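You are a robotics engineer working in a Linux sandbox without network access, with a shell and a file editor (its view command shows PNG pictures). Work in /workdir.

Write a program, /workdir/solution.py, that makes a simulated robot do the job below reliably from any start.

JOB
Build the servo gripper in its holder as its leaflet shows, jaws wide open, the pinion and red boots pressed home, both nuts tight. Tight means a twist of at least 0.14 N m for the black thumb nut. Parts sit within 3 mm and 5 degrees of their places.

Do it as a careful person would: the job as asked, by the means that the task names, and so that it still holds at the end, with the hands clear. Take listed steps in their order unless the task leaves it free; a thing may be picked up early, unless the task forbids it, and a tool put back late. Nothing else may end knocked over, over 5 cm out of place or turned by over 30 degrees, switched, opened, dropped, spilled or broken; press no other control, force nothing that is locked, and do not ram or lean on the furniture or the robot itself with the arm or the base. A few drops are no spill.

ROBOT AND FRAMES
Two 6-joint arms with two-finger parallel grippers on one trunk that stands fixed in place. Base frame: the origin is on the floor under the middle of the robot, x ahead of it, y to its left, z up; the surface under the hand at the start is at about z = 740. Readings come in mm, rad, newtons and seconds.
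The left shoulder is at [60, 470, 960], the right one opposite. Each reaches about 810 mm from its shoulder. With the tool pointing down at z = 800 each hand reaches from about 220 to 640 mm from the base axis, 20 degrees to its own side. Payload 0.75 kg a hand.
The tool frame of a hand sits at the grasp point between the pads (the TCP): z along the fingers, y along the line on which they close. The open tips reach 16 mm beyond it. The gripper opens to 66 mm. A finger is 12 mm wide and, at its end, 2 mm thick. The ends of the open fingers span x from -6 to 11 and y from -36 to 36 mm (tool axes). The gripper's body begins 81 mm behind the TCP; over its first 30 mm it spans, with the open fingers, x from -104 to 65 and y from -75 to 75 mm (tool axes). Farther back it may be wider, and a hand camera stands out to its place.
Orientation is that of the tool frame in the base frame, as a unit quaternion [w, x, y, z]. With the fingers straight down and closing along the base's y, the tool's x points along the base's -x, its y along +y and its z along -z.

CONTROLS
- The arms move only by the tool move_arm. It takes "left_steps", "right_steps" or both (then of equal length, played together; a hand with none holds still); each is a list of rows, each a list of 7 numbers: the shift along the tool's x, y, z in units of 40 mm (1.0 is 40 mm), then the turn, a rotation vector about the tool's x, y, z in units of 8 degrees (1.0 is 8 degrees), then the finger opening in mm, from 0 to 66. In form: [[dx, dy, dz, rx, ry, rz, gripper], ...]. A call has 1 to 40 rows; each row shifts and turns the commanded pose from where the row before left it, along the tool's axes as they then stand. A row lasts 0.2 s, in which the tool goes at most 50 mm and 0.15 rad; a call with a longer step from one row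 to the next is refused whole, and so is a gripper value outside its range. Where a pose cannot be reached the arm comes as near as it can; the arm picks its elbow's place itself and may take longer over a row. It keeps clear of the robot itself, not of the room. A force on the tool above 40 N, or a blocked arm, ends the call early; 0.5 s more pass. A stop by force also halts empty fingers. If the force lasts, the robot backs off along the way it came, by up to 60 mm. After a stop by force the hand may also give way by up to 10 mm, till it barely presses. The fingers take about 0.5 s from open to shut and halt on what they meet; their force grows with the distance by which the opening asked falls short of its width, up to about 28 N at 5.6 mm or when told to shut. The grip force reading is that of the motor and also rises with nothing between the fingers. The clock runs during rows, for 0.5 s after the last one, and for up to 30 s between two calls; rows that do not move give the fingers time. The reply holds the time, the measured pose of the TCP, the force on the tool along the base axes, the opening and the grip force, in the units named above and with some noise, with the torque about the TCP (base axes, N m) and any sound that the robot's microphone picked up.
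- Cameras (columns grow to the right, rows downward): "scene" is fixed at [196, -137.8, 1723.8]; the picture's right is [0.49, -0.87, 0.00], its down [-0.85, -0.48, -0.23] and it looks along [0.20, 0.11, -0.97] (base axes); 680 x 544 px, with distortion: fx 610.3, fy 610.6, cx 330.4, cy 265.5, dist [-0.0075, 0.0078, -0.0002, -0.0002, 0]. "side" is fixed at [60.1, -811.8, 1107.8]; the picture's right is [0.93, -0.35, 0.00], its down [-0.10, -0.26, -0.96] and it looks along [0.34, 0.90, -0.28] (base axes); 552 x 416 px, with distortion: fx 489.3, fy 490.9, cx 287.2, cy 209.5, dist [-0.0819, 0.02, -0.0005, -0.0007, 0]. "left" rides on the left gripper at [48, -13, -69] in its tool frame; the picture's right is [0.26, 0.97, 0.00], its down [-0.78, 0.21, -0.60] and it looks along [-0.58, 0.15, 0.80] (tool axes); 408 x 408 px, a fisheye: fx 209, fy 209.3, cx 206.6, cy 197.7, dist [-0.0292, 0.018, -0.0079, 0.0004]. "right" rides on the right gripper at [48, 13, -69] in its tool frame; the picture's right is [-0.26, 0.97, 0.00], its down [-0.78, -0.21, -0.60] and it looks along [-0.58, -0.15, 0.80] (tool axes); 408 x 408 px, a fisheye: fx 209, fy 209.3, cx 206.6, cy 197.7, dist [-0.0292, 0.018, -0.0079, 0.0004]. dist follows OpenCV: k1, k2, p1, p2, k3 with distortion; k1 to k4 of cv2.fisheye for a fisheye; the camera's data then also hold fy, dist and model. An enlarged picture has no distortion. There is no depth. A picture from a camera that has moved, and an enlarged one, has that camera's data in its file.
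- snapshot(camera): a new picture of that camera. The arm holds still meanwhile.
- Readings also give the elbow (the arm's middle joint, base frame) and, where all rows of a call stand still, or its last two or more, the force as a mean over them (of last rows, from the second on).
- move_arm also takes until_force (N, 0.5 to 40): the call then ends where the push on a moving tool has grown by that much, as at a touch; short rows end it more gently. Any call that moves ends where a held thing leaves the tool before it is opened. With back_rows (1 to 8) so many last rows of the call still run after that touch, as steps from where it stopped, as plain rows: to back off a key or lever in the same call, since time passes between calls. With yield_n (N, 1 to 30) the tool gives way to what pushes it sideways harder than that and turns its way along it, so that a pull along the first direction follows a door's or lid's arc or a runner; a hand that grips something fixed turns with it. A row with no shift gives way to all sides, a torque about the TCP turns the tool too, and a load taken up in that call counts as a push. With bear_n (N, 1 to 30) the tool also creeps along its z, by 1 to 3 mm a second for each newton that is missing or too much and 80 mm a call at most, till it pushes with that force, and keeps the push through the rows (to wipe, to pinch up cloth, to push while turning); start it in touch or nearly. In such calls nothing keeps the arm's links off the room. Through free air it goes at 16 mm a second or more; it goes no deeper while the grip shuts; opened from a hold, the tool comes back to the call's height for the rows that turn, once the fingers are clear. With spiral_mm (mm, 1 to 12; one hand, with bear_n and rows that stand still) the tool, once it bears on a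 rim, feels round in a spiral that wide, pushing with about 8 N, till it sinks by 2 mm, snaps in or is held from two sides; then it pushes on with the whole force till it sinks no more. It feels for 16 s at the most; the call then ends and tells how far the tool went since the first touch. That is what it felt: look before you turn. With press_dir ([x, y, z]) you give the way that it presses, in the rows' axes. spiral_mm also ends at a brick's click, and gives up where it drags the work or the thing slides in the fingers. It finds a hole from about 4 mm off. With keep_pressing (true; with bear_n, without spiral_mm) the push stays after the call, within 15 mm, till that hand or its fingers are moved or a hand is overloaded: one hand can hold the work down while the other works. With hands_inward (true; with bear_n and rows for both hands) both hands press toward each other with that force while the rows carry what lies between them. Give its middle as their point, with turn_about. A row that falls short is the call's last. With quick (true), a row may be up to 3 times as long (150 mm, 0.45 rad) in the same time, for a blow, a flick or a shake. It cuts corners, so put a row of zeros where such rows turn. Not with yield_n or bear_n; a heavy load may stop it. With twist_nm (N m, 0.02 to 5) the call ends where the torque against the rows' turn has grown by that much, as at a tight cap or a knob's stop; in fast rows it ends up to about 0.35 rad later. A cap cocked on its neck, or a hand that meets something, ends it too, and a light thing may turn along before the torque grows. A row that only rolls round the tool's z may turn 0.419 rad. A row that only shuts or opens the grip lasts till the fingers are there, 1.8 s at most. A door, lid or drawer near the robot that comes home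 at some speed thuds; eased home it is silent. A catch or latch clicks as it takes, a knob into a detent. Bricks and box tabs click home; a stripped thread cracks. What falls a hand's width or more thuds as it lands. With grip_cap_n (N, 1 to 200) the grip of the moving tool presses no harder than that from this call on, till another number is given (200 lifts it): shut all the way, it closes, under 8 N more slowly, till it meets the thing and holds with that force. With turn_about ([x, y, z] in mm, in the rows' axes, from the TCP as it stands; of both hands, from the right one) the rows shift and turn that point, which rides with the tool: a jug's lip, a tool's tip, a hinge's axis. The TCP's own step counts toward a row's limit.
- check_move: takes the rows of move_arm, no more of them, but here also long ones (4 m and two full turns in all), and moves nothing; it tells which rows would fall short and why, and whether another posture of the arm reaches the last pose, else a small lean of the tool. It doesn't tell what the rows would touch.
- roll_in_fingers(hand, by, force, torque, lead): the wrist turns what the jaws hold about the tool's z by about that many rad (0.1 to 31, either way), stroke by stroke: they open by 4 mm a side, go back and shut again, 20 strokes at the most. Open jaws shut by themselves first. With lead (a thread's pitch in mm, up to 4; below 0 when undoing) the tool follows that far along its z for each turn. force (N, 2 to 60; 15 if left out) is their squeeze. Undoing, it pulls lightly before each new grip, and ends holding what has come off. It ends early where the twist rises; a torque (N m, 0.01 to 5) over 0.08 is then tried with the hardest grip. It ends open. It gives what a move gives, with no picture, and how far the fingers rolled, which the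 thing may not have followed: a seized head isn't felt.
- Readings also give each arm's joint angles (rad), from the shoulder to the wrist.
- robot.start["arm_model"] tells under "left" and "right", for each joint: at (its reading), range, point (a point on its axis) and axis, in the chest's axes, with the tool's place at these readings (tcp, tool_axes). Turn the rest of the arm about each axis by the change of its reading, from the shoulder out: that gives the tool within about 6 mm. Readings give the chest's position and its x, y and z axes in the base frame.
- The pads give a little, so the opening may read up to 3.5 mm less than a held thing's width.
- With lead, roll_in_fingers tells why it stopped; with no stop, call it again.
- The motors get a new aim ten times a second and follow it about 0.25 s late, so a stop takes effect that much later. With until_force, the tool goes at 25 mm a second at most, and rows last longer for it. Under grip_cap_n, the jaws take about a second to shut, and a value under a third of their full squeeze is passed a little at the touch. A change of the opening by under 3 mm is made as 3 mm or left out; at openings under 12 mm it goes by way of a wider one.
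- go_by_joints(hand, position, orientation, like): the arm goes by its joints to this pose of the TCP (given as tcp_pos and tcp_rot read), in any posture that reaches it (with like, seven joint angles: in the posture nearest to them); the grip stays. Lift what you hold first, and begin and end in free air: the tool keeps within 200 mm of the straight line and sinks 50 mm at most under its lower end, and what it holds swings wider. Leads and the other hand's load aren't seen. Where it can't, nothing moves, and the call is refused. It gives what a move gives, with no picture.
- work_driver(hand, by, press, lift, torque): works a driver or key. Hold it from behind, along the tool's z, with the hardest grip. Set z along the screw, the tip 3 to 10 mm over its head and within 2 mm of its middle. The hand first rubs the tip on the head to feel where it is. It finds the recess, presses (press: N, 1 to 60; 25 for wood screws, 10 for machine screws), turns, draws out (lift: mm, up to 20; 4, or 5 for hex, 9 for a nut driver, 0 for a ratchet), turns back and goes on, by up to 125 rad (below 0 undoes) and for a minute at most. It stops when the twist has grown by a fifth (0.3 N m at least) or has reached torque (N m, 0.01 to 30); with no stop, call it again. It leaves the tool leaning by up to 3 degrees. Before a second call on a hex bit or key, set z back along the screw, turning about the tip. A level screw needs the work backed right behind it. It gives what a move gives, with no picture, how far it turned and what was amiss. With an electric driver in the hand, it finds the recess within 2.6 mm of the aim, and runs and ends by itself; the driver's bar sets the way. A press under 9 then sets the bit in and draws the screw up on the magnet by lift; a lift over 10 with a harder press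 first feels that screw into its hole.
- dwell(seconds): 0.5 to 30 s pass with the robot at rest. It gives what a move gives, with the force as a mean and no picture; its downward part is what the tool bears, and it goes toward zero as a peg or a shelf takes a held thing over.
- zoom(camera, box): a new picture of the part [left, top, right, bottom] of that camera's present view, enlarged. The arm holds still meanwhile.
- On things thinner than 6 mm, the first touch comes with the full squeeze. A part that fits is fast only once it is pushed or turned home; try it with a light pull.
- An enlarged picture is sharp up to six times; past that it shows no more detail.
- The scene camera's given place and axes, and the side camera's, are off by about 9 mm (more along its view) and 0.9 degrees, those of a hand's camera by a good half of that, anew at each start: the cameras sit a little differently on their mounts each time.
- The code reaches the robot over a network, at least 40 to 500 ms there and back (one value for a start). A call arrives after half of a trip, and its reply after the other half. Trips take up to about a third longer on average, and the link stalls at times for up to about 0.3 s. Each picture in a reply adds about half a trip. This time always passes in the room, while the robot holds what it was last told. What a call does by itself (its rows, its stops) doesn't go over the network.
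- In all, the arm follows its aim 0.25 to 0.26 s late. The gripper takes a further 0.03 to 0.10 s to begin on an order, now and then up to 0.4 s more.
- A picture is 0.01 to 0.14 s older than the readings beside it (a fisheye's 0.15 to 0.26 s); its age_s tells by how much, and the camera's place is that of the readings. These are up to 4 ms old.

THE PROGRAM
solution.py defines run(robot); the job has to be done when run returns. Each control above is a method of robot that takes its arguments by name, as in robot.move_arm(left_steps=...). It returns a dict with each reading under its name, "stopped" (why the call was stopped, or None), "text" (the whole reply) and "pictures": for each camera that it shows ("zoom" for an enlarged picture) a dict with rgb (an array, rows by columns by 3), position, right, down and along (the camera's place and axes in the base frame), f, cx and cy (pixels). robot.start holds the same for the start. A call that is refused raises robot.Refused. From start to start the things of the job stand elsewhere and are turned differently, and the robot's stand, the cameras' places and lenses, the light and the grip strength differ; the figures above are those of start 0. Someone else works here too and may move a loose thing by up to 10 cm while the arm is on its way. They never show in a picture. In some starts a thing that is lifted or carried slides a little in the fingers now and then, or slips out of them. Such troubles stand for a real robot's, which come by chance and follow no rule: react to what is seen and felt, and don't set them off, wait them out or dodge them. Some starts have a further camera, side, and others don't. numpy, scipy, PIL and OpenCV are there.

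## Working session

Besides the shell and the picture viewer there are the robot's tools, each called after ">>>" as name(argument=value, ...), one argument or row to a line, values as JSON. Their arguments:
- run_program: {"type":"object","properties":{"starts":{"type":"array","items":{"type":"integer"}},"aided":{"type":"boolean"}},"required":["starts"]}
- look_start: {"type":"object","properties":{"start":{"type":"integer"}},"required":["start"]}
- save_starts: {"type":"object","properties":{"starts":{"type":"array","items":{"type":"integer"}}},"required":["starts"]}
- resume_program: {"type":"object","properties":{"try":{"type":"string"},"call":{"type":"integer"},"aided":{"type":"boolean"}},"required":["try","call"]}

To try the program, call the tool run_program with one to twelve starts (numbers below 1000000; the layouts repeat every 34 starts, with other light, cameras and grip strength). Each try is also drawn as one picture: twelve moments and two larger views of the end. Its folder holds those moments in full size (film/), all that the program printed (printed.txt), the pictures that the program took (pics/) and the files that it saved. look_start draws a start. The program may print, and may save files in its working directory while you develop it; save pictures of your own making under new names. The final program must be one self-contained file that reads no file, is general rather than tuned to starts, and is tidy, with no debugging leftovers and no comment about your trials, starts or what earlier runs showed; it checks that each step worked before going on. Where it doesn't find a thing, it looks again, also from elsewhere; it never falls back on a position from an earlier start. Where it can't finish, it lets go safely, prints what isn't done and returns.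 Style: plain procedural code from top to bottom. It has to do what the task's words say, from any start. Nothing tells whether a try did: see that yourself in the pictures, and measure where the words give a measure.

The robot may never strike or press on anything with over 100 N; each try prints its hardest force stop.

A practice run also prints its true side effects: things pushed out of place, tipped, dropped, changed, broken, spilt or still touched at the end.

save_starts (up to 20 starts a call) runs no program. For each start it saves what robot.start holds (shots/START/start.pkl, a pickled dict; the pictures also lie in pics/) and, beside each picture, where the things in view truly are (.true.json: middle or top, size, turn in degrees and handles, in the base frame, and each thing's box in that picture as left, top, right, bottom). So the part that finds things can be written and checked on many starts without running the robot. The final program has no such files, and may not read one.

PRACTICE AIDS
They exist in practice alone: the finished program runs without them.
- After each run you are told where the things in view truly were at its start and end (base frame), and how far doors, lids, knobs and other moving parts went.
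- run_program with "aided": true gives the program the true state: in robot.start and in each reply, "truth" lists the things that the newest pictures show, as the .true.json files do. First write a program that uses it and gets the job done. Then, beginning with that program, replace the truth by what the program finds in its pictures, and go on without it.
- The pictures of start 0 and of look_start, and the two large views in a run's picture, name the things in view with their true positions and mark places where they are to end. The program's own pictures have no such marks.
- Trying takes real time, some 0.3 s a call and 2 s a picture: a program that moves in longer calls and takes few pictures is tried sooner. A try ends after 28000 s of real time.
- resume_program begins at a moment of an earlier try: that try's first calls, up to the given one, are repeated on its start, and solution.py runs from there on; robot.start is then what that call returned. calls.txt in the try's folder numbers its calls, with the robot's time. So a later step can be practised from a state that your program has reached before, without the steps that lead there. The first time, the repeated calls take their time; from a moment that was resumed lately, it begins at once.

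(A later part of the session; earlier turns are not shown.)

```bash
cd /workdir && cat src/h_planning.py src/i_survey.py
```

```text
# ---------------------------------------------------------------------------
# Planning: which hand takes a part, and how, so that it can also build it in
# ---------------------------------------------------------------------------

# For each kind: the turns about its z that leave it the same, and the ways that it can be set down (as it comes, first).
SYMMETRY = {"holder": 1, "servo": 1, "plate": 2, "pinion": 24, "rack": 1, "cover": 2, "nut": 24, "boot": 2}
RESTS = {kind: [np.eye(4)] for kind in SYMMETRY}
RESTS["servo"] += [turn_x(np.pi / 2), turn_x(-np.pi / 2)]
RESTS["pinion"] += [turn_y(np.pi / 2)]
RESTS["nut"] += [turn_y(np.pi / 2)]
RESTS["boot"] = [turn_y(-np.pi / 2), turn_x(np.pi / 2), np.eye(4)]

APPROACH_GAP, RELEASE_GAP, DETOUR_COST = 6.0, 3.0, 4.0
LIMIT_MARGINS = np.array([0.16, 0.045, 0.16, 0.16, 0.16, 0.16])

# How far ahead of the shoulder the wrist and the hand keep clear of the robot's body.
WRIST_AHEAD, HAND_AHEAD = 160.0, 100.0

# Where the fingertips may take a part to build it in: x, y, the z of their lowest corner,
# the heading across the closing line, the width, and a cost.
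HOLDS = {
    "servo": [(x, 0, 25, 0, 20, 0.04 * abs(x)) for x in (-8, 0, 10)] + [(0, 0, 29.5, 90, 40, 2.0)],
    "plate": [(x, 0, 6.2, 0, 49.2, 0.04 * x) for x in (0, 8, 15, 21, 30)] + [(48.2, 0, 5.5, 90, 3.5, 3.5)]
             + [(0, STUD_Y, 5.5, heading, 16, 2 + abs(heading - 90) / 25) for heading in (70, 90, 110)],
    "pinion": [(0, 0, 15, 0, 12, 0)],
    "rack": [(0, 0, 23, 0, 16, 0), (0, 0, 23, 90, 12, 0.2), (0, 0, 36, 0, 16, 1), (0, 0, 36, 90, 12, 1.2)],
    "cover": [(0, y, 2.2, 90, 36, 0.04 * y) for y in (0, 12, 20, 27)],
    "nut": [(0, 0, 7, 0, 21.4, 0)],
    "boot": [(0, 0, 10, 0, 22.5, 0), (0, 0, 10, 90, 18.5, 0.3)],
}

# Where a part may be pinched from any side just to move it: the point, the closing axis and the width.
PINCHES = {
    "servo": [((0, 0, 34), "x", 40), ((0, 0, 11), "x", 40), ((0, 0, 17), "y", 20), ((8, 0, 17), "z", 35)],
    "plate": [((42, y, 2), "z", 4) for y in (-33, 33)] + [((25, 37, 2), "z", 4), ((-25, 37, 2), "z", 4)],
    "pinion": [((0, 0, 19), "y", 12), ((0, 0, 8), "y", 25), ((0, 0, 12.5), "z", 25)],
    "rack": [((0, 0, z), axis, width) for z in (25, 42) for axis, width in (("x", 12), ("y", 16))]
            + [((-25, 16, 4), "y", 9), ((-25, 16, 4), "z", 8)],
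    "cover": [((0, y, 4), "x", 36) for y in (0, 25)] + [((11, 15, 4), "z", 8), ((0, 36, 4), "z", 8)],
    "nut": [((0, 0, 11), "y", 21.4), ((0, 0, 8), "z", 16)],
    "boot": [((0, 0, 12), "x", 18.5), ((0, 0, 12), "y", 22.5), ((0, 0, 12), "z", 23.7)],
}
CLOSING_ALONG = {"x": turn_z(np.pi / 2), "y": np.eye(4), "z": turn_x(np.pi / 2)}


def grasps_in(frame, holds, leans, use="build"):
    """Poses of the tool in the part's frame, each with the width that it grips, a cost and its use."""
    grasps = []
    for x, y, z, heading, width, cost in holds:
        for lean in leans * DEG:
            place = frame @ shift(x, y, z + np.cos(lean) + 5.1 * abs(np.sin(lean)))
            for flipped in (False, True):
                pose = place @ tool_along(heading * DEG, lean, flipped) @ shift(-TIP)
                grasps.append({"pose": pose, "width": width, "cost": cost + (lean / 0.7) ** 2, "use": use})
    return grasps


def askew_grasps(frame, x, z, length, width):
    """Grasps at any heading on a box, which may turn as they shut."""
    holds = [(x, 0, z, a, width * abs(np.cos(a * DEG)) + length * abs(np.sin(a * DEG)), 3.0)
             for a in range(0, 180, 15) if a % 90]
    return grasps_in(frame, holds, np.arange(-50, 51, 10), "askew")


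def grasps_for(kind):
    grasps = grasps_in(np.eye(4), HOLDS[kind], np.arange(0 if SYMMETRY[kind] > 2 else -70, 71, 5))
    for (point, axis, width), angle, roll in itertools.product(PINCHES[kind], np.arange(0, 360, 10) * DEG, (0, np.pi)):
        pose = shift(point) @ CLOSING_ALONG[axis] @ turn_y(angle) @ turn_z(roll) @ shift(2 * UP - TIP)
        grasps.append({"pose": pose, "width": width, "cost": 1.5, "use": "move"})
    if kind == "boot":
        grasps += askew_grasps(turn_y(np.pi / 2), -12, -6, 23.7, 22.5)
    if kind == "rack":
        grasps += askew_grasps(np.eye(4), 0, 36, 12, 16)
    return grasps


GRASPS = {kind: grasps_for(kind) for kind in HOLDS}
TURNS = {kind: np.array([turn_z(2 * np.pi * k / count) for k in range(count)]) for kind, count in SYMMETRY.items()}


def posture_cost(arm, pose, lenient=False):
    """How near a pose, or each of an array of them, takes the arm to its limits; infinite beyond them."""
    joints, wrist = joints_for(arm, pose), wrist_of(arm, pose)
    reach, bend = np.linalg.norm(wrist, axis=-1), joints[..., 4]
    room = (np.minimum(joints - arm["limits"][:, 0], arm["limits"][:, 1] - joints) / LIMIT_MARGINS).min(axis=-1)
    hand = (pose[..., 0, :3] @ HAND_CORNERS.T).min(axis=-1) + pose[..., 0, 3] - arm["shoulder"][0]
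    from_body = np.minimum(wrist[..., 0] - WRIST_AHEAD, hand - HAND_AHEAD)
    works = (room > 0.2) & (reach < UPPER_ARM + FOREARM - 1) & (from_body > -15)
    if not lenient:
        works &= (room > 1) & (reach < SAFE_REACH + 6) & (from_body > 0) & (bend > 0.25) & (np.abs(joints[..., 3]) < 1.8)
    excess = np.maximum([(reach - 550) / 28, (0.6 - bend) / 0.3, (3 - room) / 1.5, (25 - from_body) / 20], 0)
    return np.where(works, np.sum(excess ** 2, axis=0), np.inf)


def obstacles(work, but=None):
    """Everything that stands on the table, as bodies in the room."""
    return placed(holder_pose(work), built_bodies(work, but)) + loose_bodies(work, but) + work["fixtures"]


def clearance(bodies, points, enough):
    """The least distance of the points from the bodies, up to what is enough."""
    least = enough
    for shape, pose in bodies:
        own = (points - pose[:3, 3]) @ pose[:3, :3]
        near = np.all((own > shape["low"] - enough) & (own < shape["high"] + enough), axis=1)
        if near.any():
            least = min(least, depth_outside(shape["solids"], own[near]).min())
    return least


def swept(points, heights):
    return np.vstack([points + height * UP for height in heights])


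def crowding_cost(work, bodies, own, pose, opening):
    """How near the hand comes to things on its way down to the pose; infinite where it would touch."""
    over_table = apply(pose, HAND_CORNERS)[:, 2].min() - table_height(work)
    if over_table < 10 or abs(pose[2, 1]) > 0.75:
        return np.inf
    fingers = swept(apply(pose, finger_points(opening)), (0, 5, 11, 25))
    if fingers[:, 2].min() < table_height(work) + 0.5 or clearance([own], fingers, 2) < 1.2:
        return np.inf
    finger_room = clearance(bodies, fingers, 5)
    hand_room = clearance(bodies + [own], swept(apply(pose, HAND_POINTS), (0, 30)), 25) if finger_room > 0.9 else 0
    if hand_room < 9:
        return np.inf
    return (((25 - hand_room) / 12) ** 2 + ((5 - finger_room) / 3.5) ** 2
            + (max(60 - over_table, 0) / 35) ** 2 + (pose[2, 1] / 0.3) ** 2)


def best_hold(work, arm, kind, pose, grasp, bodies, gap, lenient=False):
    """The cheapest way to hold a part at a pose by a grasp: its cost, and the pose as it is then turned.

    Lenient, it gives the least bad one where a planned hold has just ceased to work.
    """
    turned = pose @ TURNS[kind]
    tools = turned @ grasp["pose"]
    costs, best = posture_cost(arm, tools, lenient), (np.inf, pose)
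    for k in np.argsort(costs):
        if costs[k] >= best[0]:
            break
        crowding = crowding_cost(work, bodies, (SHAPES[kind], pose), tools[k], grasp["width"] + 2 * gap)
        cost = costs[k] + (min(crowding, 30) if lenient else crowding)
        best = (cost, turned[k]) if cost < best[0] else best
    return best


def centre_of(kind):
    return (SHAPES[kind]["low"] + SHAPES[kind]["high"]) / 2


def resting(work, kind, pose):
    """The pose, moved up or down onto the table."""
    return lifted(pose, table_height(work) - apply(pose, SHAPES[kind]["corners"])[:, 2].min())


def lying_at(work, kind, place, rests, step):
    """Poses of a part that rests with its middle over a place, turned by every step of so many degrees."""
    poses = []
    for rest in rests:
        period = 360 / SYMMETRY[kind] if abs(rest[2, 2]) > 0.99 else 360
        for angle in np.arange(0, period if period > 30 else 1, step) * DEG:
            poses.append(resting(work, kind, shift(*place[:2], 0) @ turn_z(angle) @ rest @ shift(-centre_of(kind))))
    return poses


def free_places(work, part):
    """Patches of the mat that have room for the part, the best first."""
    bodies, corners = obstacles(work, but=part), SHAPES[part["kind"]]["corners"] - centre_of(part["kind"])
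    radius = max(np.linalg.norm(apply(rest, corners)[:, :2], axis=1).max() for rest in RESTS[part["kind"]])
    places = []
    for x, y in itertools.product(np.arange(*REACHED[:2], 15), np.arange(*REACHED[2:], 15)):
        if mat_room(work, x, y) > radius + 8:
            column = np.array([[x, y, table_height(work) + z] for z in (3, 12)])
            room = clearance(bodies, column, radius + 35) - radius
            places += [(0.08 * np.hypot(x - 340, y) - room, x, y)] if room > 10 else []
    chosen = []
    for _, x, y in sorted(places):
        if len(chosen) < 12 and all(np.hypot(x - a, y - b) > 50 for a, b in chosen):
            chosen.append((x, y))
    return chosen


def hold_costs(work, part, pose, gap, uses):
    """For each arm in turn, the cost of each grasp with the part at a pose."""
    bodies = obstacles(work, but=part)
    return np.array([best_hold(work, arm, part["kind"], pose, grasp, bodies, gap)[0] if grasp["use"] in uses else np.inf
                     for arm in work["arms"].values() for grasp in GRASPS[part["kind"]]])


def spot_costs(work, part):
    """Poses in which to set the part down, and for each the hold costs as if nothing stood near it."""
    kind, grasps = part["kind"], GRASPS[part["kind"]]
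    tools = TURNS[kind][:, None] @ np.array([grasp["pose"] for grasp in grasps])
    places, spots, costs = free_places(work, part), [], []
    for index, rest in enumerate(RESTS[kind]):
        own = (SHAPES[kind], resting(work, kind, rest))
        alone = np.array([[crowding_cost(work, [], own, own[1] @ tool, grasp["width"] + 2 * APPROACH_GAP)
                           for tool, grasp in zip(row, grasps)] for row in tools]) + 2.0 * (index > 0)
        works = alone < np.inf
        for spot in (spot for place in places for spot in lying_at(work, kind, place, [rest], 30)):
            each = np.array([alone] * len(HANDS))
            each[:, works] += [posture_cost(arm, spot @ tools[works]) for arm in work["arms"].values()]
            spots.append(spot)
            costs.append(each.min(axis=1).ravel())
    return spots, np.array(costs)


def cheapest_route(at_part, at_spots, at_seat, for_moving):
    """The cost of the cheapest way to the seat, its first hold, and its pairs of spot and hold on the way."""
    holding, lying = [at_seat], []
    for _ in range(3):
        lying.append((at_spots + holding[-1]).min(axis=1))
        holding.append((at_spots + lying[-1][:, None]).min(axis=0) + for_moving)
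    totals = at_part + np.array(holding)
    stops, first = np.unravel_index(np.argmin(totals), totals.shape)
    route, hold = [], first
    for left in reversed(range(stops)):
        spot = np.argmin(at_spots[:, hold] + lying[left])
        route.append((spot, hold))
        hold = np.argmin(at_spots[spot] + holding[left])
        route.append((spot, hold))
    return totals.min(), first, route


def plan(work, part, seat, detour=False):
    """The next move of a part: cost, arm, grasp and the spot to set it down (None: its seat). None if there is no way."""
    holds = list(itertools.product(work["arms"].values(), GRASPS[part["kind"]]))
    own = np.array([grasp["cost"] + 5 * sum(arm is other and np.abs(grasp["pose"] - failed)[:3, :3].max() < 0.3
                                            for other, failed in part["failed"]) for arm, grasp in holds])
    upright = any(abs((part["pose"] @ inverse(rest))[2, 2]) > 0.99 for rest in RESTS[part["kind"]][:1])
    at_part = hold_costs(work, part, part["pose"], APPROACH_GAP, ("build", "move") + ("askew",) * upright)
    at_seat = hold_costs(work, part, seat, RELEASE_GAP, ("build",)) + own
    direct = at_part + at_seat + 100 * detour
    best = (direct.min(), *holds[np.argmin(direct)], None)
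    if at_seat.min() + DETOUR_COST < best[0] and at_part.min() < np.inf:
        spots, at_spots = spot_costs(work, part)
        bodies, checked = obstacles(work, but=part), set()
        for _ in range(300 if spots else 0):
            cost, first, route = cheapest_route(at_part, at_spots, at_seat, DETOUR_COST + own / 2)
            if detour and not route:
                at_seat = np.where(np.arange(len(holds)) == first, np.inf, at_seat)
                continue
            if cost >= best[0] - 0.7:
                break
            for spot, hold in set(route) - checked:
                arm, grasp = holds[hold]
                more = max(best_hold(work, arm, part["kind"], spots[spot], grasp, bodies, APPROACH_GAP)[0] - at_spots[spot, hold], 0)
                at_spots[spot, hold] += more
                cost += more
            checked |= set(route)
            if cost < best[0]:
                best = (cost, *holds[first], spots[route[0][0]])
                legs = len(route) // 2  #D
    note("plan", part["kind"], "part %.1f seat %.1f direct %.1f best %.1f" % (at_part.min(), at_seat.min(), direct.min(), best[0]), best[1]["hand"], best[2]["use"], describe(best[2]), None if best[3] is None else (legs, six(best[3])))  #D
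    return best if best[0] < 100 else None


# ---------------------------------------------------------------------------
# Finding things on the table by their colours and outlines
# ---------------------------------------------------------------------------

# Logarithms of red over green, blue over green and brightness, each against the green mat's.
TONES = {"mat": (0, 0, 0), "shade": (0, 0, -0.45), "board": (-0.35, -0.12, -0.35), "tape": (0.3, -0.62, 0.05),
         "blue": (-0.28, 0.66, -0.5), "yellow": (0.35, -1.1, -0.05), "orange": (0.65, -0.52, -0.33), "red": (1.2, 0, -0.55),
         "black": (0.08, 0.04, -1.1), "dark": (0.13, 0.1, -0.55), "grey": (0.15, 0.12, -0.1), "white": (0.17, 0.08, 0.35)}
MAT = ["mat", "shade"]
COLOURS = {"holder": ["white", "grey", "dark", "black"], "servo": ["black", "dark"], "plate": ["blue"], "pinion": ["orange"],
           "rack": ["white", "grey"], "cover": ["yellow", "tape"], "nut": ["black", "dark"], "boot": ["red"]}
RESTS = {kind: [np.eye(4)] for kind in COLOURS} | {"boot": [turn_y(-np.pi / 2)]}
REACHED = (200, 800, -420, 420)
MAP_STEP = 2.0


def mark_colours(view):
    """Give each pixel of a view the name of the nearest tone."""
    rgb = view["rgb"] + 4
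    green = (rgb[..., 1] > 1.08 * rgb[..., 0]) & (rgb[..., 1] > 1.04 * rgb[..., 2]) & (rgb[..., 1] > 60)
    logs = np.log(rgb / (np.median(rgb[green], axis=0) if green.mean() > 0.02 else rgb.mean() * np.array([0.93, 1.12, 0.96])))
    tones = np.dstack([logs[..., 0] - logs[..., 1], logs[..., 2] - logs[..., 1], logs.mean(axis=2)])
    view["colours"] = np.argmin([np.sum(((tones - tone) * [1, 1, 0.35]) ** 2, axis=2) for tone in TONES.values()], axis=0)
    return view


def coloured(view, names):
    return np.isin(view["colours"], [list(TONES).index(name) for name in names])


def on_level(view, camera, pixel, height):
    """The point of the room at that height which a pixel shows."""
    ray = camera[:3, :3] @ [*((pixel - view["centre"]) / view["f"]), 1]
    return camera[:3, 3] + ray * (height - camera[2, 3]) / ray[2]


def paint(image, view, bodies, corner=(0, 0), scale=1.0, value=1):
    """Fill the outlines of bodies that are given in the camera's frame."""
    for shape, pose in bodies:
        for corners in shape["pieces"]:
            pixels = (project(view, apply(pose, corners)) - corner) * scale
            cv2.fillConvexPoly(image, cv2.convexHull(np.round(pixels * 16).astype(np.int32)), value, shift=4)
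    return image


def shapes_of(kind):
    return [SHAPES["holder"], SHAPES["housing"]] if kind == "holder" else [SHAPES[kind]]


def centre_of(kind):
    return (SHAPES[kind]["low"] + SHAPES[kind]["high"]) / 2


def resting(work, kind, pose):
    """The pose, moved up or down onto the table."""
    return lifted(pose, table_height(work) - apply(pose, SHAPES[kind]["corners"])[:, 2].min())


def lying_at(work, kind, place, rests, step):
    """Poses of a part that rests with its middle over a place, turned by every step of so many degrees."""
    poses = []
    for rest in rests:
        period = 360 / SYMMETRY[kind] if rest[2, 2] > 0.99 else 360
        for angle in np.arange(0, period if period > 30 else 1, step) * DEG:
            poses.append(resting(work, kind, shift(*place[:2], 0) @ turn_z(angle) @ rest @ shift(-centre_of(kind))))
    return poses


def scan(work, view, kind, poses, radius, grain):
    """Slide each pose by up to radius mm to where its outline is full of the kind's colour and stands free.

    The poses share one middle. Gives pairs of score and pose, the best first.
    """
    camera, middle = true_camera(work, view), apply(poses[0], centre_of(kind))
    to_camera = inverse(camera)
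    seen = apply(to_camera, middle)
    scale = seen[2] / view["f"] / grain
    half = int((max(np.linalg.norm(shape["corners"] - centre_of(kind), axis=1).max() for shape in shapes_of(kind)) * 1.1 + 6) / grain)
    span = int(radius / grain)
    grid = np.dstack(np.meshgrid(*[np.arange(-half - span, half + span + 1) / scale] * 2)) + project(view, seen)
    inside = np.all((grid >= 0) & (grid < view["size"]), axis=2)
    own, other = (sample(mask.astype(np.float32), grid) * inside for mask in (coloured(view, COLOURS[kind]), ~coloured(view, MAT)))
    if own.sum() * grain ** 2 < 100:
        return []
    around, matches = (0.7 * own + 0.3 * other).astype(np.float32), []
    for pose in poses:
        mask = paint(np.zeros((2 * half + 1,) * 2, np.float32), view, [(shape, to_camera @ pose) for shape in shapes_of(kind)],
                     project(view, seen) - half / scale, scale)
        ring = cv2.dilate(mask, np.ones((int(10 / grain) | 1,) * 2)) - mask
        score = (cv2.matchTemplate(own.astype(np.float32), mask / mask.sum(), cv2.TM_CCORR)
                 - cv2.matchTemplate(around, ring / ring.sum(), cv2.TM_CCORR))
        _, best, _, place = cv2.minMaxLoc(score)
        target = on_level(view, camera, project(view, seen) + (np.array(place) - span) / scale, middle[2])
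        matches.append((best, shift(target - middle) @ pose))
    return sorted(matches, key=lambda match: -match[0])


def overview(work):
    """The scene camera's view of all that the arms reach."""
    for arm in work["arms"].values():
        park(work, arm)
    return mark_colours(take_view(work, "scene", raised(rectangle(*REACHED), table_height(work), table_height(work) + 60), 0))


def candidates(work, view, kind, rests, centre, radius):
    """The likeliest places of a kind within the radius of the centre, each as a score and a pose."""
    matches, count = [], int(np.ceil(radius / 80))
    for offset in itertools.product((np.arange(count) - (count - 1) / 2) * 160, repeat=2):
        matches += scan(work, view, kind, lying_at(work, kind, centre[:2] + offset, rests, 15), 85, 2.0)[:1]
    chosen = []
    for score, pose in sorted(matches, key=lambda match: -match[0]):
        middle = apply(pose, centre_of(kind))
        if np.hypot(*(middle - centre)[:2]) < radius and all(np.linalg.norm(middle - apply(other, centre_of(kind))) > 20 for _, other in chosen):
            chosen.append((score, pose))
    return [match for match in chosen[:3] if match[0] > max(0.25, chosen[0][0] - 0.25)]


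def about(pivot, motion):
    return pivot @ motion @ inverse(pivot)


def marks_seen(view, bodies, screens):
    """How much of the marks on the bodies a view shows; that tells their ends apart."""
    edges = seen_edges(view, [(dict(shape, edges=shape["marks"], rounds=[]), pose) for shape, pose in bodies], screens)
    return match_edges(view, *edge_pixels(view, edges), 1.5)[1].mean() if len(edges) > 5 else 0.0


def examine(work, camera, kind, pose, rests):
    """Look closely at what may be a thing of that kind. Gives how well it fits, and its pose."""
    middle = apply(pose, centre_of(kind))
    reach = np.linalg.norm(SHAPES[kind]["high"] - SHAPES[kind]["low"]) / 2 + 22
    view = mark_colours(take_view(work, camera, middle + reach * np.vstack([np.eye(3), -np.eye(3)]), 0))
    to_camera, best, tried = inverse(true_camera(work, view)), (0.0, pose), []
    for score, start in scan(work, view, kind, lying_at(work, kind, middle, rests, 7.5), 14, 0.8):
        if len(tried) >= 5 or any(np.linalg.norm(to_six(inverse(start) @ other)[3:]) < 25 * DEG for other in tried):
            continue
        tried.append(start)
        pivot = shift(apply(start, centre_of(kind)))
        fit = fit_edges(view, [(shape, to_camera @ start) for shape in shapes_of(kind)], to_camera @ pivot,
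                        spread([2.5, 2.5, 1.5], [0.5, 0.5, 5]), hand_screens(work, view))
        marks = marks_seen(view, [(shape, fit["motion"] @ to_camera @ start) for shape in shapes_of(kind)], hand_screens(work, view))
        note("  try", kind, "%.2f %.2f %.2f" % (score, fit["found"], marks), six(start)[[0, 1, 5]])  #D
        best = max(best, (score + fit["found"] + 0.4 * marks, about(pivot, from_six(fit["six"] * [1, 1, 0, 0, 0, 1])) @ start), key=lambda each: each[0])
    sketch(view, "examine %s %.2f" % (kind, best[0]), [(shape, to_camera @ best[1]) for shape in shapes_of(kind)])  #D
    return best


def search(work, view, kind, rests, centre, radius):
    """The pose of the thing of that kind which fits best, or None."""
    matches = candidates(work, view, kind, rests, np.asarray(centre, float), radius)
    note("candidates", kind, [("%.2f" % s, p[:2, 3].round()) for s, p in matches])  #D
    score, pose = max([examine(work, view["camera"], kind, pose, rests) for _, pose in matches] + [(0.0, None)], key=lambda each: each[0])
    return pose if score > 1.0 else None


def find_holder(work):
    for _ in range(2):
        pose = search(work, overview(work), "holder", RESTS["holder"], [520, 0, 0], 320)
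        if pose is not None:
            work["estimate"][UNKNOWNS["holder"]] = [*pose[:3, 3], yaw_of(pose)]
            if look_at_housing(work, "scene")["good"]:
                return True
    return False


def wipe(work, view, bodies):
    """Take known bodies out of a view's colours."""
    mask = paint(np.zeros(view["colours"].shape, np.uint8), view, placed(inverse(true_camera(work, view)), bodies))
    view["colours"][cv2.dilate(mask, np.ones((5, 5))) > 0] = list(TONES).index("mat")


def map_table(work, view):
    """From a view with the kit wiped out: the free mat, and what else stands there as rough solids."""
    x0, x1, y0, y1 = REACHED
    x, y = np.meshgrid(np.arange(x0, x1, MAP_STEP), np.arange(y0, y1, MAP_STEP), indexing="ij")
    table = table_height(work)
    pixels = project(view, apply(inverse(true_camera(work, view)), np.dstack([x, y, 0 * x + table])))
    shown = np.all((pixels >= 0) & (pixels < view["size"]), axis=2)
    mat, yellow, white = (sample(coloured(view, names).astype(np.float32), pixels) > 0.5
                          for names in (MAT, ["yellow", "tape"], ["white"]))
    tape = cv2.dilate(yellow.astype(np.uint8), np.ones((3, 3))) > cv2.morphologyEx(np.uint8(~mat), cv2.MORPH_OPEN, np.ones((9, 9)))
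    taken = cv2.morphologyEx(np.uint8(~(mat | tape) | ~shown), cv2.MORPH_OPEN, np.ones((3, 3)))
    work["mat room"] = cv2.distanceTransform(np.pad(1 - taken, 1), cv2.DIST_L2, 5)[1:-1, 1:-1] * MAP_STEP
    top = cv2.convexHull(np.argwhere(work["mat room"] > 12)[:, ::-1].astype(np.int32))
    taken *= cv2.fillConvexPoly(np.zeros_like(taken), top, 1)
    work["fixtures"] = []
    for contour in cv2.findContours(taken, cv2.RETR_EXTERNAL, cv2.CHAIN_APPROX_NONE)[0]:
        blob = cv2.drawContours(np.zeros_like(taken), [contour], -1, 1, -1)
        width = 2 * MAP_STEP * cv2.distanceTransform(blob, cv2.DIST_L2, 5).max()
        is_label = width < 32 and white[blob > 0].mean() > 0.3 and blob.sum() * MAP_STEP ** 2 > 2.5 * width ** 2
        if width > 10 and not is_label and white[blob > 0].sum() * MAP_STEP ** 2 < 8000:
            polygon = cv2.boxPoints(cv2.minAreaRect(contour))[:, ::-1] * MAP_STEP + [x0, y0]
            work["fixtures"].append(solid_body(raised(polygon, table, table + min(85, 1.6 * width))))
    sheet = cv2.morphologyEx(np.uint8(white & shown), cv2.MORPH_OPEN, np.ones((14, 14))) > 0
    sheet &= x > known(work, "holder")[0] + 60
    if sheet.sum() > 300:
        foot = np.percentile(x[sheet], 1)
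        work["fixtures"].append(solid_body([[foot + back, side, table + up] for side in (y0, y1) for back, up in ((0, 0), (90, 0), (90, 280))]))
    if DEV["sketch"]: cv2.imwrite("dbg/map_%d.png" % DEV["n"], np.uint8(np.dstack([taken * 255, np.minimum(work["mat room"] * 4, 255), sheet * 255]))[::-1, ::-1])  #D
    note("fixtures", [(s["low"].round(), (s["high"] - s["low"]).round()) for s, _ in work["fixtures"]])  #D


def solid_body(corners):
    corners = np.asarray(corners, float)
    return make_shape([{"corners": corners, "edges": segment(corners[0], corners[1])}]), np.eye(4)


def mat_room(work, x, y):
    """How far a place is from the mat's edge and from things that are not of the kit."""
    row, column = int((x - REACHED[0]) / MAP_STEP), int((y - REACHED[2]) / MAP_STEP)
    rows, columns = work["mat room"].shape
    return work["mat room"][row, column] if 0 <= row < rows and 0 <= column < columns else 0.0


def survey(work):
    """Find all loose parts anew in the scene camera's view."""
    view = overview(work)
    look_at_housing(work, "scene")
    wipe(work, view, placed(holder_pose(work), built_bodies(work)))
    for part in work["parts"]:
        if part["state"] == "loose":
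            kind = part["kind"]
            part["pose"] = search(work, view, kind, RESTS[kind], holder_pose(work)[:3, 3], 380)
            if part["pose"] is not None:
                wipe(work, view, [(SHAPES[kind], part["pose"])])
    map_table(work, view)
```

```bash
cd /workdir && cat src/j_handling.py src/k_steps.py src/l_nuts.py
```

```text
# ---------------------------------------------------------------------------
# Looking at parts, taking them, and setting them down
# ---------------------------------------------------------------------------

LOOK_HEIGHT = 45.0

# The share of a kind's edges that a picture has to show; a nut's knurled rim is not in its shape.
EDGES_NEEDED = {kind: 0.33 for kind in SHAPES} | {"nut": 0.22}

# Views of the holder that show up an arm's offsets: lean, swing and roll of the tool in degrees, and distance.
CALIBRATION_VIEWS = [(10, 0, 0, 125), (20, 35, 60, 105), (40, 20, 140, 115), (15, -20, 20, 90),
                     (25, -35, -65, 110), (35, -10, -140, 90)]


def viewing_pose(work, arm, target, lean, swing, roll, distance):
    """A pose in free air with the target ahead of the fingers; it leans as much more as the reach needs."""
    heading = np.arctan2(*(target - arm["shoulder"])[1::-1])
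    for more in range(0, 60, 5):
        pose = tool_along(heading + swing * DEG * (1 - more / 80), (lean + more) * DEG) @ turn_z(roll * DEG)
        pose = shift(target) @ pose @ shift(15, 0, -distance)
        pose = lifted(pose, max(0.0, travel_height(work) + 12 - lowest_point(arm, pose)))
        if posture_cost(arm, pose) < 3:
            return pose
    return None


def calibrate(work, arm):
    """Learn the offsets of an arm's joints and camera. Tells whether enough views were good."""
    make_room(work, arm)
    surprises, fingers = [], False
    for angles in CALIBRATION_VIEWS:
        pose = viewing_pose(work, arm, apply(holder_pose(work), [0, 0, 35]), *angles)
        if pose is None:
            continue
        travel(work, arm, pose, WIDE_OPEN)
        note("cal miss", miss(work, arm, pose)[0].round(1), (arm["slack"] * 1000).round())  #D
        fingers = fingers or look_at_fingers(work, arm)
        fit = look_at_housing(work, arm["hand"])
        surprises += [fit["surprise"]] if fit["good"] else []
    note("calibrated", arm["hand"], len(surprises), known(work, arm["hand"] + " base"), known(work, "holder"), known(work, arm["hand"] + " joints") / DEG, six(from_six(known(work, arm["hand"]))))  #D
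    arm["calibrated"] = fingers and len(surprises) >= 4
    if arm["calibrated"]:
        arm["looseness"] = np.clip(arm["looseness"] * np.sqrt(np.mean(surprises[1:]) / 3), 0.7, 5)
    note("looseness", arm["looseness"])  #D
    return arm["calibrated"]


def middle_of(part):
    return apply(part["pose"], centre_of(part["kind"]))


def look_at_part(work, camera, part, mm, degrees):
    """Find a loose part about where it is thought to lie. Gives how far it was from there, or None."""
    shape = SHAPES[part["kind"]]
    part["pose"] = resting(work, part["kind"], part["pose"])
    view = take_view(work, camera, apply(part["pose"], shape["corners"]), 4 + 2 * mm)
    middle = shift(middle_of(part))
    screens = hand_screens(work, view) + placed(inverse(true_camera(work, view)), obstacles(work, but=part))
    fit = refine(work, view, [(shape, inverse(middle) @ part["pose"])],
                 lambda estimate: inverse(true_camera(work, view, estimate)) @ middle,
                 spread([mm, mm, 0.8], [0.3, 0.3, degrees]), screens, EDGES_NEEDED[part["kind"]])
    if not fit["good"]:
        return None
    eye = true_camera(work, view)
    moved = on_level(view, eye, project(view, fit["seen"][:3, 3]), middle[2, 3]) - middle[:3, 3]
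    angle = yaw_of(eye @ fit["seen"])
    note("part", part["kind"], moved.round(1), "%.1f" % (angle / DEG), "z %.1f" % ((eye @ fit["seen"])[2, 3] - middle[2, 3]))  #D
    part["pose"] = shift(moved) @ about(middle, turn_z(angle)) @ part["pose"]
    return np.linalg.norm(moved) + abs(angle) * 20


def look_in_hand(work, arm, mm, degrees):
    """Find how the part sits in the fingers. Gives how far it was from where it was thought, or None."""
    shape = SHAPES[arm["holds"]["kind"]]
    view = take_view(work, arm["hand"], apply(true_tool(work, arm) @ arm["in hand"], shape["corners"]), 3 + 2 * mm)
    tool, screens = inverse(true_mount(work, arm)), hand_screens(work, view, load=False)
    pivot = tool @ shift(TIP)
    starts = [about(pivot, turn_y(k * degrees * DEG)) for k in (0, -1, 1)]
    fit = locate(view, [(shape, tool @ arm["in hand"])], pivot,
                 spread([mm, 0.8, mm], [1.0, degrees, 1.0]), screens, starts, 2.5 * mm)
    note("in hand", "found %.2f n %d" % (fit["found"], fit["count"]), six(from_six(fit["six"])))  #D
    sketch(view, "in hand", [(shape, fit["motion"] @ tool @ arm["in hand"])], screens)  #D
    if fit["found"] < EDGES_NEEDED[arm["holds"]["kind"]] or fit["count"] < 20:
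        return None
    arm["in hand"] = about(shift(TIP), from_six(fit["six"])) @ arm["in hand"]
    return np.linalg.norm(fit["six"] * [1, 1, 1, 20, 20, 20])


def grasp_pose(work, arm, part, grasp):
    """Where the tool has to be for the grasp, or None if it does not work there."""
    cost, pose = best_hold(work, arm, part["kind"], part["pose"], grasp, obstacles(work, but=part), APPROACH_GAP)
    if cost == np.inf:
        return None
    part["pose"] = pose
    return pose @ grasp["pose"]


def pick_up(work, arm, part, grasp):
    """Take a loose part and lift it off the table. Tells whether the hand holds it."""
    make_room(work, arm)
    pose = grasp_pose(work, arm, part, grasp)
    travel(work, arm, lifted(pose, LOOK_HEIGHT), WIDE_OPEN)
    off = look_at_part(work, arm["hand"], part, 5, 8)
    if off is not None and off > 2:
        off = look_at_part(work, arm["hand"], part, 1.5, 3)
    pose = None if off is None else grasp_pose(work, arm, part, grasp)
    if pose is None:
        return False
    opening = min(grasp["width"] + 2 * APPROACH_GAP, WIDE_OPEN)
    glide(work, arm, lifted(pose, 24), 6.0, grip=opening)
    if not sink(work, arm, pose, (14, 5, 0)):
        return False
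    look_at_part(work, arm["hand"], part, 1.5, 3)
    width = set_grip(work, arm, 0, 2)
    note("gripped", width, grasp["width"], truth(part["kind"]))  #D
    if not -4.5 < width - grasp["width"] < 1.5:
        set_grip(work, arm, opening)
        return False
    slip = to_six(inverse(true_tool(work, arm) @ shift(TIP)) @ part["pose"] @ grasp["pose"] @ shift(TIP))
    note("slip", six(from_six(slip)))  #D
    arm.update(holds=part, width=width, grasp=grasp)
    part["state"] = "held"
    arm["in hand"] = about(shift(TIP), from_six(slip * [1, 0, 1, 0, 1, 0])) @ inverse(grasp["pose"])
    glide(work, arm, lifted(true_tool(work, arm), 25), 6.0)
    return look_in_hand(work, arm, 1.0, 1.5) is not None


def carrying_to(arm, pose):
    """Where the tool has to be for the held part to have this pose."""
    return pose @ inverse(arm["in hand"])


def let_go(work, arm):
    """Open the fingers a little and draw them off upward."""
    ease_off(work, arm)
    start = true_tool(work, arm)
    set_grip(work, arm, min(arm["width"] + 2 * RELEASE_GAP + 2.5, WIDE_OPEN))
    note("opened", miss(work, arm, start)[0].round(1), arm["force"].round())  #D
    arm.update(holds=None, bound=False)
    nudge(work, arm, lifted(start, 8))
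    note("drawn off", miss(work, arm, lifted(start, 8))[0].round(1), arm["force"].round())  #D
    glide(work, arm, within_reach(arm, lifted(start, 40)), 8.0)


def give_up_hold(work):
    """After a slip: the part lies somewhere, and the hand goes clear."""
    for arm in work["arms"].values():
        if arm["holds"]:
            arm["holds"].update(state="loose", pose=None)
            arm.update(holds=None, bound=False)
            rise(work, arm)


def set_down(work, arm, spot):
    """Stand the held part on the table."""
    part = arm["holds"]
    spot = turned_to_suit(work, arm, spot)
    travel(work, arm, lifted(carrying_to(arm, spot), 25))
    look_in_hand(work, arm, 2.5, 4)
    sink(work, arm, carrying_to(arm, spot), (12, 4))
    arm["bound"] = True
    sink(work, arm, carrying_to(arm, spot), (-2.5,))
    let_go(work, arm)
    part.update(state="loose", pose=spot)


def turned_to_suit(work, arm, pose):
    """The pose for the held part, turned as its symmetry allows and as the grasp was planned for."""
    return best_hold(work, arm, arm["holds"]["kind"], pose, arm["grasp"], obstacles(work), RELEASE_GAP, lenient=True)[1]


# ---------------------------------------------------------------------------
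# Building in
# ---------------------------------------------------------------------------

SEATS = [("servo", shift(10, 0, 7.7)), ("plate", shift(0, 0, 45)), ("pinion", shift(0, 0, 45.5)),
         ("rack", shift(39.6, 0, 49)), ("rack", turn_z(np.pi) @ shift(39.6, 0, 49)), ("cover", shift(0, 0, 57)),
         ("nut", shift(0, STUD_Y, 65)), ("nut", shift(0, -STUD_Y, 65)),
         ("boot", shift(39.6, 0, 78.6)), ("boot", shift(-39.6, 0, 78.6))]
PRESSED = ("pinion", "boot")
OFFSETS = [(0, 0), (0, 0), (0.8, 0), (-0.8, 0), (0, 0.8), (0, -0.8), (1.1, 1.1), (-1.1, -1.1), (1.1, -1.1), (-1.1, 1.1)]

# For each kind: how truly it has to be aimed in mm, and how far from its middle that still counts.
FITS = {"servo": (0.3, 20), "plate": (0.25, 33), "pinion": (0.25, 12), "rack": (0.3, 35), "cover": (0.25, 33),
        "nut": (0.25, 0), "boot": (0.5, 10)}


def over_seat(work, arm, seat, height):
    return carrying_to(arm, lifted(holder_pose(work) @ seat, height))


def seat_miss(work, arm, seat):
    """How the held part lies against its seat, along the holder's axes."""
    pose = inverse(holder_pose(work)) @ true_tool(work, arm) @ arm["in hand"]
    return np.concatenate([pose[:3, 3] - seat[:3, 3], to_six(pose @ inverse(seat))[3:]])


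def bring_over(work, arm, seat):
    """Bring the held part close over its seat. Gives the seat, turned as the hand needs it."""
    kind, pose = arm["holds"]["kind"], holder_pose(work) @ seat
    angles = stroke_range(work, arm, pose, arm["grasp"]) if kind == "nut" else []
    pose = pose @ turn_z(angles[len(angles) // 4]) if len(angles) else turned_to_suit(work, arm, pose)
    seat = inverse(holder_pose(work)) @ pose
    travel(work, arm, over_seat(work, arm, seat, ENTRY[kind] + 22))
    look_in_hand(work, arm, 2.5, 4)
    look_at_housing(work, arm["hand"])
    sink(work, arm, over_seat(work, arm, seat, ENTRY[kind]), (11,), arm["in hand"][:3, 3])
    look_in_hand(work, arm, 0.6, 1)
    look_at_housing(work, arm["hand"])
    return seat


def peck(work, arm, seat, offset):
    """One try to get the held part started in its seat, so far off the seat's axis. Tells whether it went in."""
    kind, point = arm["holds"]["kind"], arm["in hand"][:3, 3]
    pose = over_seat(work, arm, shift(*offset, 0) @ seat, ENTRY[kind])
    take_aim(work, arm, pose, point, *FITS[kind])
    arm["bound"] = True
    for depth in (3.5, 6.0, None):
        if depth:
            swing_by(work, arm, miss(work, arm, pose, point)[0][2] - depth, point)
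        else:
            rub(work, arm, pose, point, FITS[kind][1])
        note("peck", offset, depth, six(from_six(seat_miss(work, arm, lifted(seat, ENTRY[kind])))), arm["force"].round())  #D
        if miss(work, arm, pose, point)[0][2] > (3.3 if kind == "pinion" else 4.2):
            return True
    return kind == "nut"


def slide_down(work, arm, seat):
    """Lower a part that has gone in for as far as it slides. Gives its height over the seat."""
    kind, point = arm["holds"]["kind"], arm["in hand"][:3, 3]
    height, stalls = seat_miss(work, arm, seat)[2], 0
    while height > 0.3 and stalls < 3:
        before = height
        nudge(work, arm, over_seat(work, arm, seat, max(height - 6, -3.5)), point)
        height = seat_miss(work, arm, seat)[2]
        note("slid", six(from_six(seat_miss(work, arm, seat))), arm["force"].round())  #D
        if before - height < 1.5 and height < 2.5:
            break
        if before - height < 1.5:
            rub(work, arm, over_seat(work, arm, seat, 0), point, FITS[kind][1], 4.0)
            height, stalls = seat_miss(work, arm, seat)[2], stalls + 1
            note("rubbed", six(from_six(seat_miss(work, arm, seat))), arm["force"].round())  #D
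    return height


def lower_in(work, arm, seat):
    """Get the held part into its seat. Tells whether it went down far enough."""
    kind, point = arm["holds"]["kind"], arm["in hand"][:3, 3]
    for offset in OFFSETS:
        sink(work, arm, over_seat(work, arm, seat, ENTRY[kind]), (5,), point)
        entered = peck(work, arm, seat, offset)
        housing_touched(work)
        peek(work, "peck")  #D
        if entered:
            look_in_hand(work, arm, 0.6, 1.5)
            look_at_housing(work, arm["hand"])
            if kind == "nut" or slide_down(work, arm, seat) < (8 if kind == "boot" else 3):
                return True
        ease_off(work, arm)
        height = seat_miss(work, arm, seat)[2]
        for up in np.arange(height + 6, ENTRY[kind], 6):
            nudge(work, arm, over_seat(work, arm, seat, up), point)
        swing_by(work, arm, ENTRY[kind] + 5 - seat_miss(work, arm, seat)[2], point)
        arm["bound"] = False
        look_in_hand(work, arm, 1.0, 3)
        look_at_housing(work, arm["hand"])
    return False


def look_at_built(work, camera, part):
    """How a part that was built in lies against its seat, or None if it is not seen there."""
    shape, pose = SHAPES[part["kind"]], holder_pose(work) @ part["seat"]
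    view = take_view(work, camera, apply(pose, shape["corners"]), 8)
    to_camera = inverse(true_camera(work, view))
    screens = hand_screens(work, view) + placed(to_camera @ holder_pose(work), built_bodies(work, but=part))
    fit = locate(view, [(shape, to_camera @ pose)], to_camera @ pose, spread([2, 1.2, 2], 2), screens, radius=5)
    note("built", part["kind"], "found %.2f n %d" % (fit["found"], fit["count"]), six(from_six(fit["six"])))  #D
    sketch(view, "built", [(shape, fit["motion"] @ to_camera @ pose)], screens)  #D
    return fit["six"] if fit["found"] > EDGES_NEEDED[part["kind"]] and fit["count"] > 20 else None


def press_till_snap(work, arm, point, forces):
    """Press harder and harder till a snap is heard."""
    for newtons in forces:
        if "snap" in work["heard"] or press_down(work, arm, newtons, point):
            break
        note("pressed", newtons, apply(inverse(holder_pose(work)) @ true_tool(work, arm), point).round(1), arm["force"], repr(work["heard"]))  #D
    return "snap" in work["heard"]


def push_home(work, part):
    """Press a part that stands on its seat home with the shut fingertips."""
    top = holder_pose(work) @ part["seat"] @ shift(0, 0, SHAPES[part["kind"]]["high"][2])
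    bodies = obstacles(work, but=part)
    own = (SHAPES[part["kind"]], lifted(holder_pose(work) @ part["seat"], -2))
    choices = [(posture_cost(arm, pose) + grasp["cost"], arm, pose) for arm in work["arms"].values()
               for grasp in grasps_in(np.eye(4), [(0, 0, 0, a, 0, 0) for a in range(0, 360, 20)], np.arange(0, 51, 10))
               for pose in [top @ grasp["pose"]]]
    choices.sort(key=lambda choice: choice[0])
    _, arm, pose = min([(cost + crowding_cost(work, bodies, own, pose, 0), arm, pose) for cost, arm, pose in choices[:40]], key=lambda choice: choice[0])
    make_room(work, arm)
    travel(work, arm, lifted(pose, 30), 0)
    look_at_housing(work, arm["hand"])
    sink(work, arm, pose, (16, 8))
    arm["bound"] = True
    sink(work, arm, pose, (2, -2))
    home = press_till_snap(work, arm, TIP, (10, 15, 20, 24, 28, 31))
    peek(work, "pushed")  #D
    ease_off(work, arm)
    arm["bound"] = False
    glide(work, arm, within_reach(arm, lifted(pose, 35)), 8.0)
    return home


def fetch(work, kind, seat):
    """Get a part of that kind into a hand that can build it in. Gives the arm, or None."""
    for _ in range(7):
        parts = [part for part in work["parts"] if part["kind"] == kind and part["state"] == "loose" and part["pose"] is not None]
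        plans = [(plan(work, part, holder_pose(work) @ seat), part) for part in parts]
        plans = [(*choice, part) for choice, part in plans if choice]
        if not plans:
            survey(work)
            continue
        _, arm, grasp, spot, part = min(plans, key=lambda choice: choice[0])
        if not pick_up(work, arm, part, grasp):
            note("PICK FAILED", kind, truth(kind))  #D
            if arm["holds"]:
                raise Slipped
            survey(work)
        elif spot is None:
            return arm
        else:
            set_down(work, arm, spot)
    return None


def build_in(work, kind, seat):
    """One step of the leaflet. Tells whether the part is in its seat."""
    arm = fetch(work, kind, seat)
    if arm is None:
        return False
    part = arm["holds"]
    seat = bring_over(work, arm, seat)
    work["heard"] = ""
    if not lower_in(work, arm, seat @ shift(-1.2 * (kind == "rack"), 0, 0)):
        return False
    if kind == "rack":
        for beyond in (1.5, 3.5):
            nudge(work, arm, over_seat(work, arm, seat @ shift(beyond, 0, 0), -1), arm["in hand"][:3, 3])
            note("opened out", six(from_six(seat_miss(work, arm, seat))), arm["force"].round())  #D
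    if kind in PRESSED:
        press_till_snap(work, arm, arm["in hand"][:3, 3], (8, 12, 16))
        look_in_hand(work, arm, 2, 3)
        note("after press", six(from_six(seat_miss(work, arm, seat))))  #D
    if kind == "nut":
        start_thread(work, arm, seat)
    let_go(work, arm)
    part.update(state="built", seat=seat)
    look_at_housing(work, arm["hand"])
    look_at_built(work, arm["hand"], part)
    peek(work, "let go")  #D
    if kind in PRESSED and "snap" not in work["heard"]:
        return push_home(work, part)
    return tighten(work, part) if kind == "nut" else True


# ---------------------------------------------------------------------------
# Running a nut down. The studs lie too far off for a hand that points straight
# down, so the leaning hand swings about the stud's axis, stroke by stroke.
# ---------------------------------------------------------------------------

PITCH, THREAD, STROKE_STEP, STROKE_GAP = 1.0, 7.0, 7.5 * DEG, 4.5


def stroke_runs(work, arm, pose, grasp, count):
    """Of so many clockwise steps of a nut's pose, the unbroken runs over which the grasp works."""
    bodies, runs, last = obstacles(work), [[]], None
    for angle in -np.arange(count) * STROKE_STEP:
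        tool = pose @ turn_z(angle) @ grasp["pose"]
        works = posture_cost(arm, tool) < 6 and crowding_cost(
            work, bodies, (SHAPES["nut"], pose), tool, grasp["width"] + 2 * STROKE_GAP) < 6
        joints = joints_for(arm, tool) if works else None
        if not works or last is not None and np.abs(joints - last).max() > 0.35:
            runs.append([])
        if works:
            runs[-1].append(angle)
        last = joints
    return runs


def stroke_range(work, arm, pose, grasp):
    return np.array(max(stroke_runs(work, arm, pose, grasp, 96), key=len))


def best_stroke(work, pose):
    """The arm, the grasp and the turns for the widest strokes."""
    grasps = grasps_in(np.eye(4), HOLDS["nut"], np.arange(0, 61, 10))
    choices = [(arm, grasp, stroke_range(work, arm, pose, grasp)) for arm in work["arms"].values() for grasp in grasps]
    note([(a["hand"][0], round(np.arccos(-g["pose"][2, 2]) / DEG), len(r) * 7.5) for a, g, r in choices if len(r)])  #D
    return max(choices, key=lambda choice: min(len(choice[2]), 30) - 3 * choice[1]["cost"])


def stroke_path(arm, pose, grasp, angles):
    """Joint angles for the hand to follow the nut through these turns, down its thread."""
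    return np.array([reachable_joints(arm, lifted(pose, (angle - angles[0]) * PITCH / (2 * np.pi)) @ turn_z(angle) @ grasp["pose"])
                     for angle in angles])


def start_thread(work, arm, seat):
    """Turn the nut that has just been set on its stud as far as the hand goes."""
    pose = holder_pose(work) @ lifted(seat, seat_miss(work, arm, seat)[2] - 3)
    angles = np.array(stroke_runs(work, arm, lifted(pose, 3), arm["grasp"], 30)[0] or [0, -STROKE_STEP])
    note("start thread", angles[[0, -1]] / DEG, truth("nut"))  #D
    follow(work, arm, stroke_path(arm, pose, {"pose": inverse(arm["in hand"])}, angles))
    note("started", arm["force"].round(), arm["torque"], truth("nut"))  #D


def tighten(work, part):
    seat = part["seat"]
    arm, grasp, angles = best_stroke(work, holder_pose(work) @ seat)
    angles = angles[max(len(angles) - 24, 0) // 2:][:24]
    note(arm["hand"], describe(grasp), angles[[0, -1]] / DEG)  #D
    make_room(work, arm)
    height, opening = THREAD - 0.5, grasp["width"] + 2 * STROKE_GAP

    def start():
        return holder_pose(work) @ lifted(seat, height) @ turn_z(angles[0]) @ grasp["pose"]

    def mine():
        return min(truth("nut"), key=lambda t: np.linalg.norm(np.array(t[0]) - (holder_pose(work) @ seat)[:3, 3]))

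    travel(work, arm, lifted(start(), 25), opening)
    look_at_housing(work, arm["hand"])
    sink(work, arm, start(), (12, 4, 0))
    stuck = 0
    for stroke in range(60):
        for _ in range(3):
            offset = miss(work, arm, start())[0]
            if np.abs(offset).max() < 1.6:
                break
            nudge(work, arm, start())
        arm["bound"] = True
        width = set_grip(work, arm, 0, 2)
        pose = holder_pose(work) @ lifted(seat, height - miss(work, arm, start())[0][2] - 1.5)
        path = stroke_path(arm, pose, grasp, angles)
        before = mine()
        pieces = np.array_split(path[1:], 1 if height > 1.6 else len(path) // 3)
        for piece in pieces:
            follow(work, arm, piece)
            nut = (holder_pose(work) @ seat)[:3, 3]
            twist = arm["torque"][2] + np.cross(tool_pose(arm, true_joints(work, arm))[:3, 3] - nut, arm["force"])[2] / 1000
            note("turn", stroke, width, "h %.1f" % height, miss(work, arm, tool_pose(arm, piece[-1]))[0].round(1), (miss(work, arm, tool_pose(arm, piece[-1]))[1] / DEG).round(1), arm["force"].round(), arm["torque"], "tw %.3f" % twist, mine(), arm["opening"])  #D
        turned = wrap((before[1] - mine()[1]) * DEG - 1.5) + 1.5
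        height = max(height - (angles[0] - angles[-1]) * PITCH / (2 * np.pi), 0)
        set_grip(work, arm, opening)
        arm["bound"] = False
        stuck += turned < 0.5 * (angles[0] - angles[-1])
        if stuck >= 2:
            break
        follow(work, arm, stroke_path(arm, holder_pose(work) @ lifted(seat, height), grasp, angles)[-2::-1])
        note("back", miss(work, arm, start())[0].round(1), arm["force"].round())  #D
    glide(work, arm, within_reach(arm, lifted(true_tool(work, arm), 30)), 6.0)
    peek(work, "tightened")  #D
    return True
```

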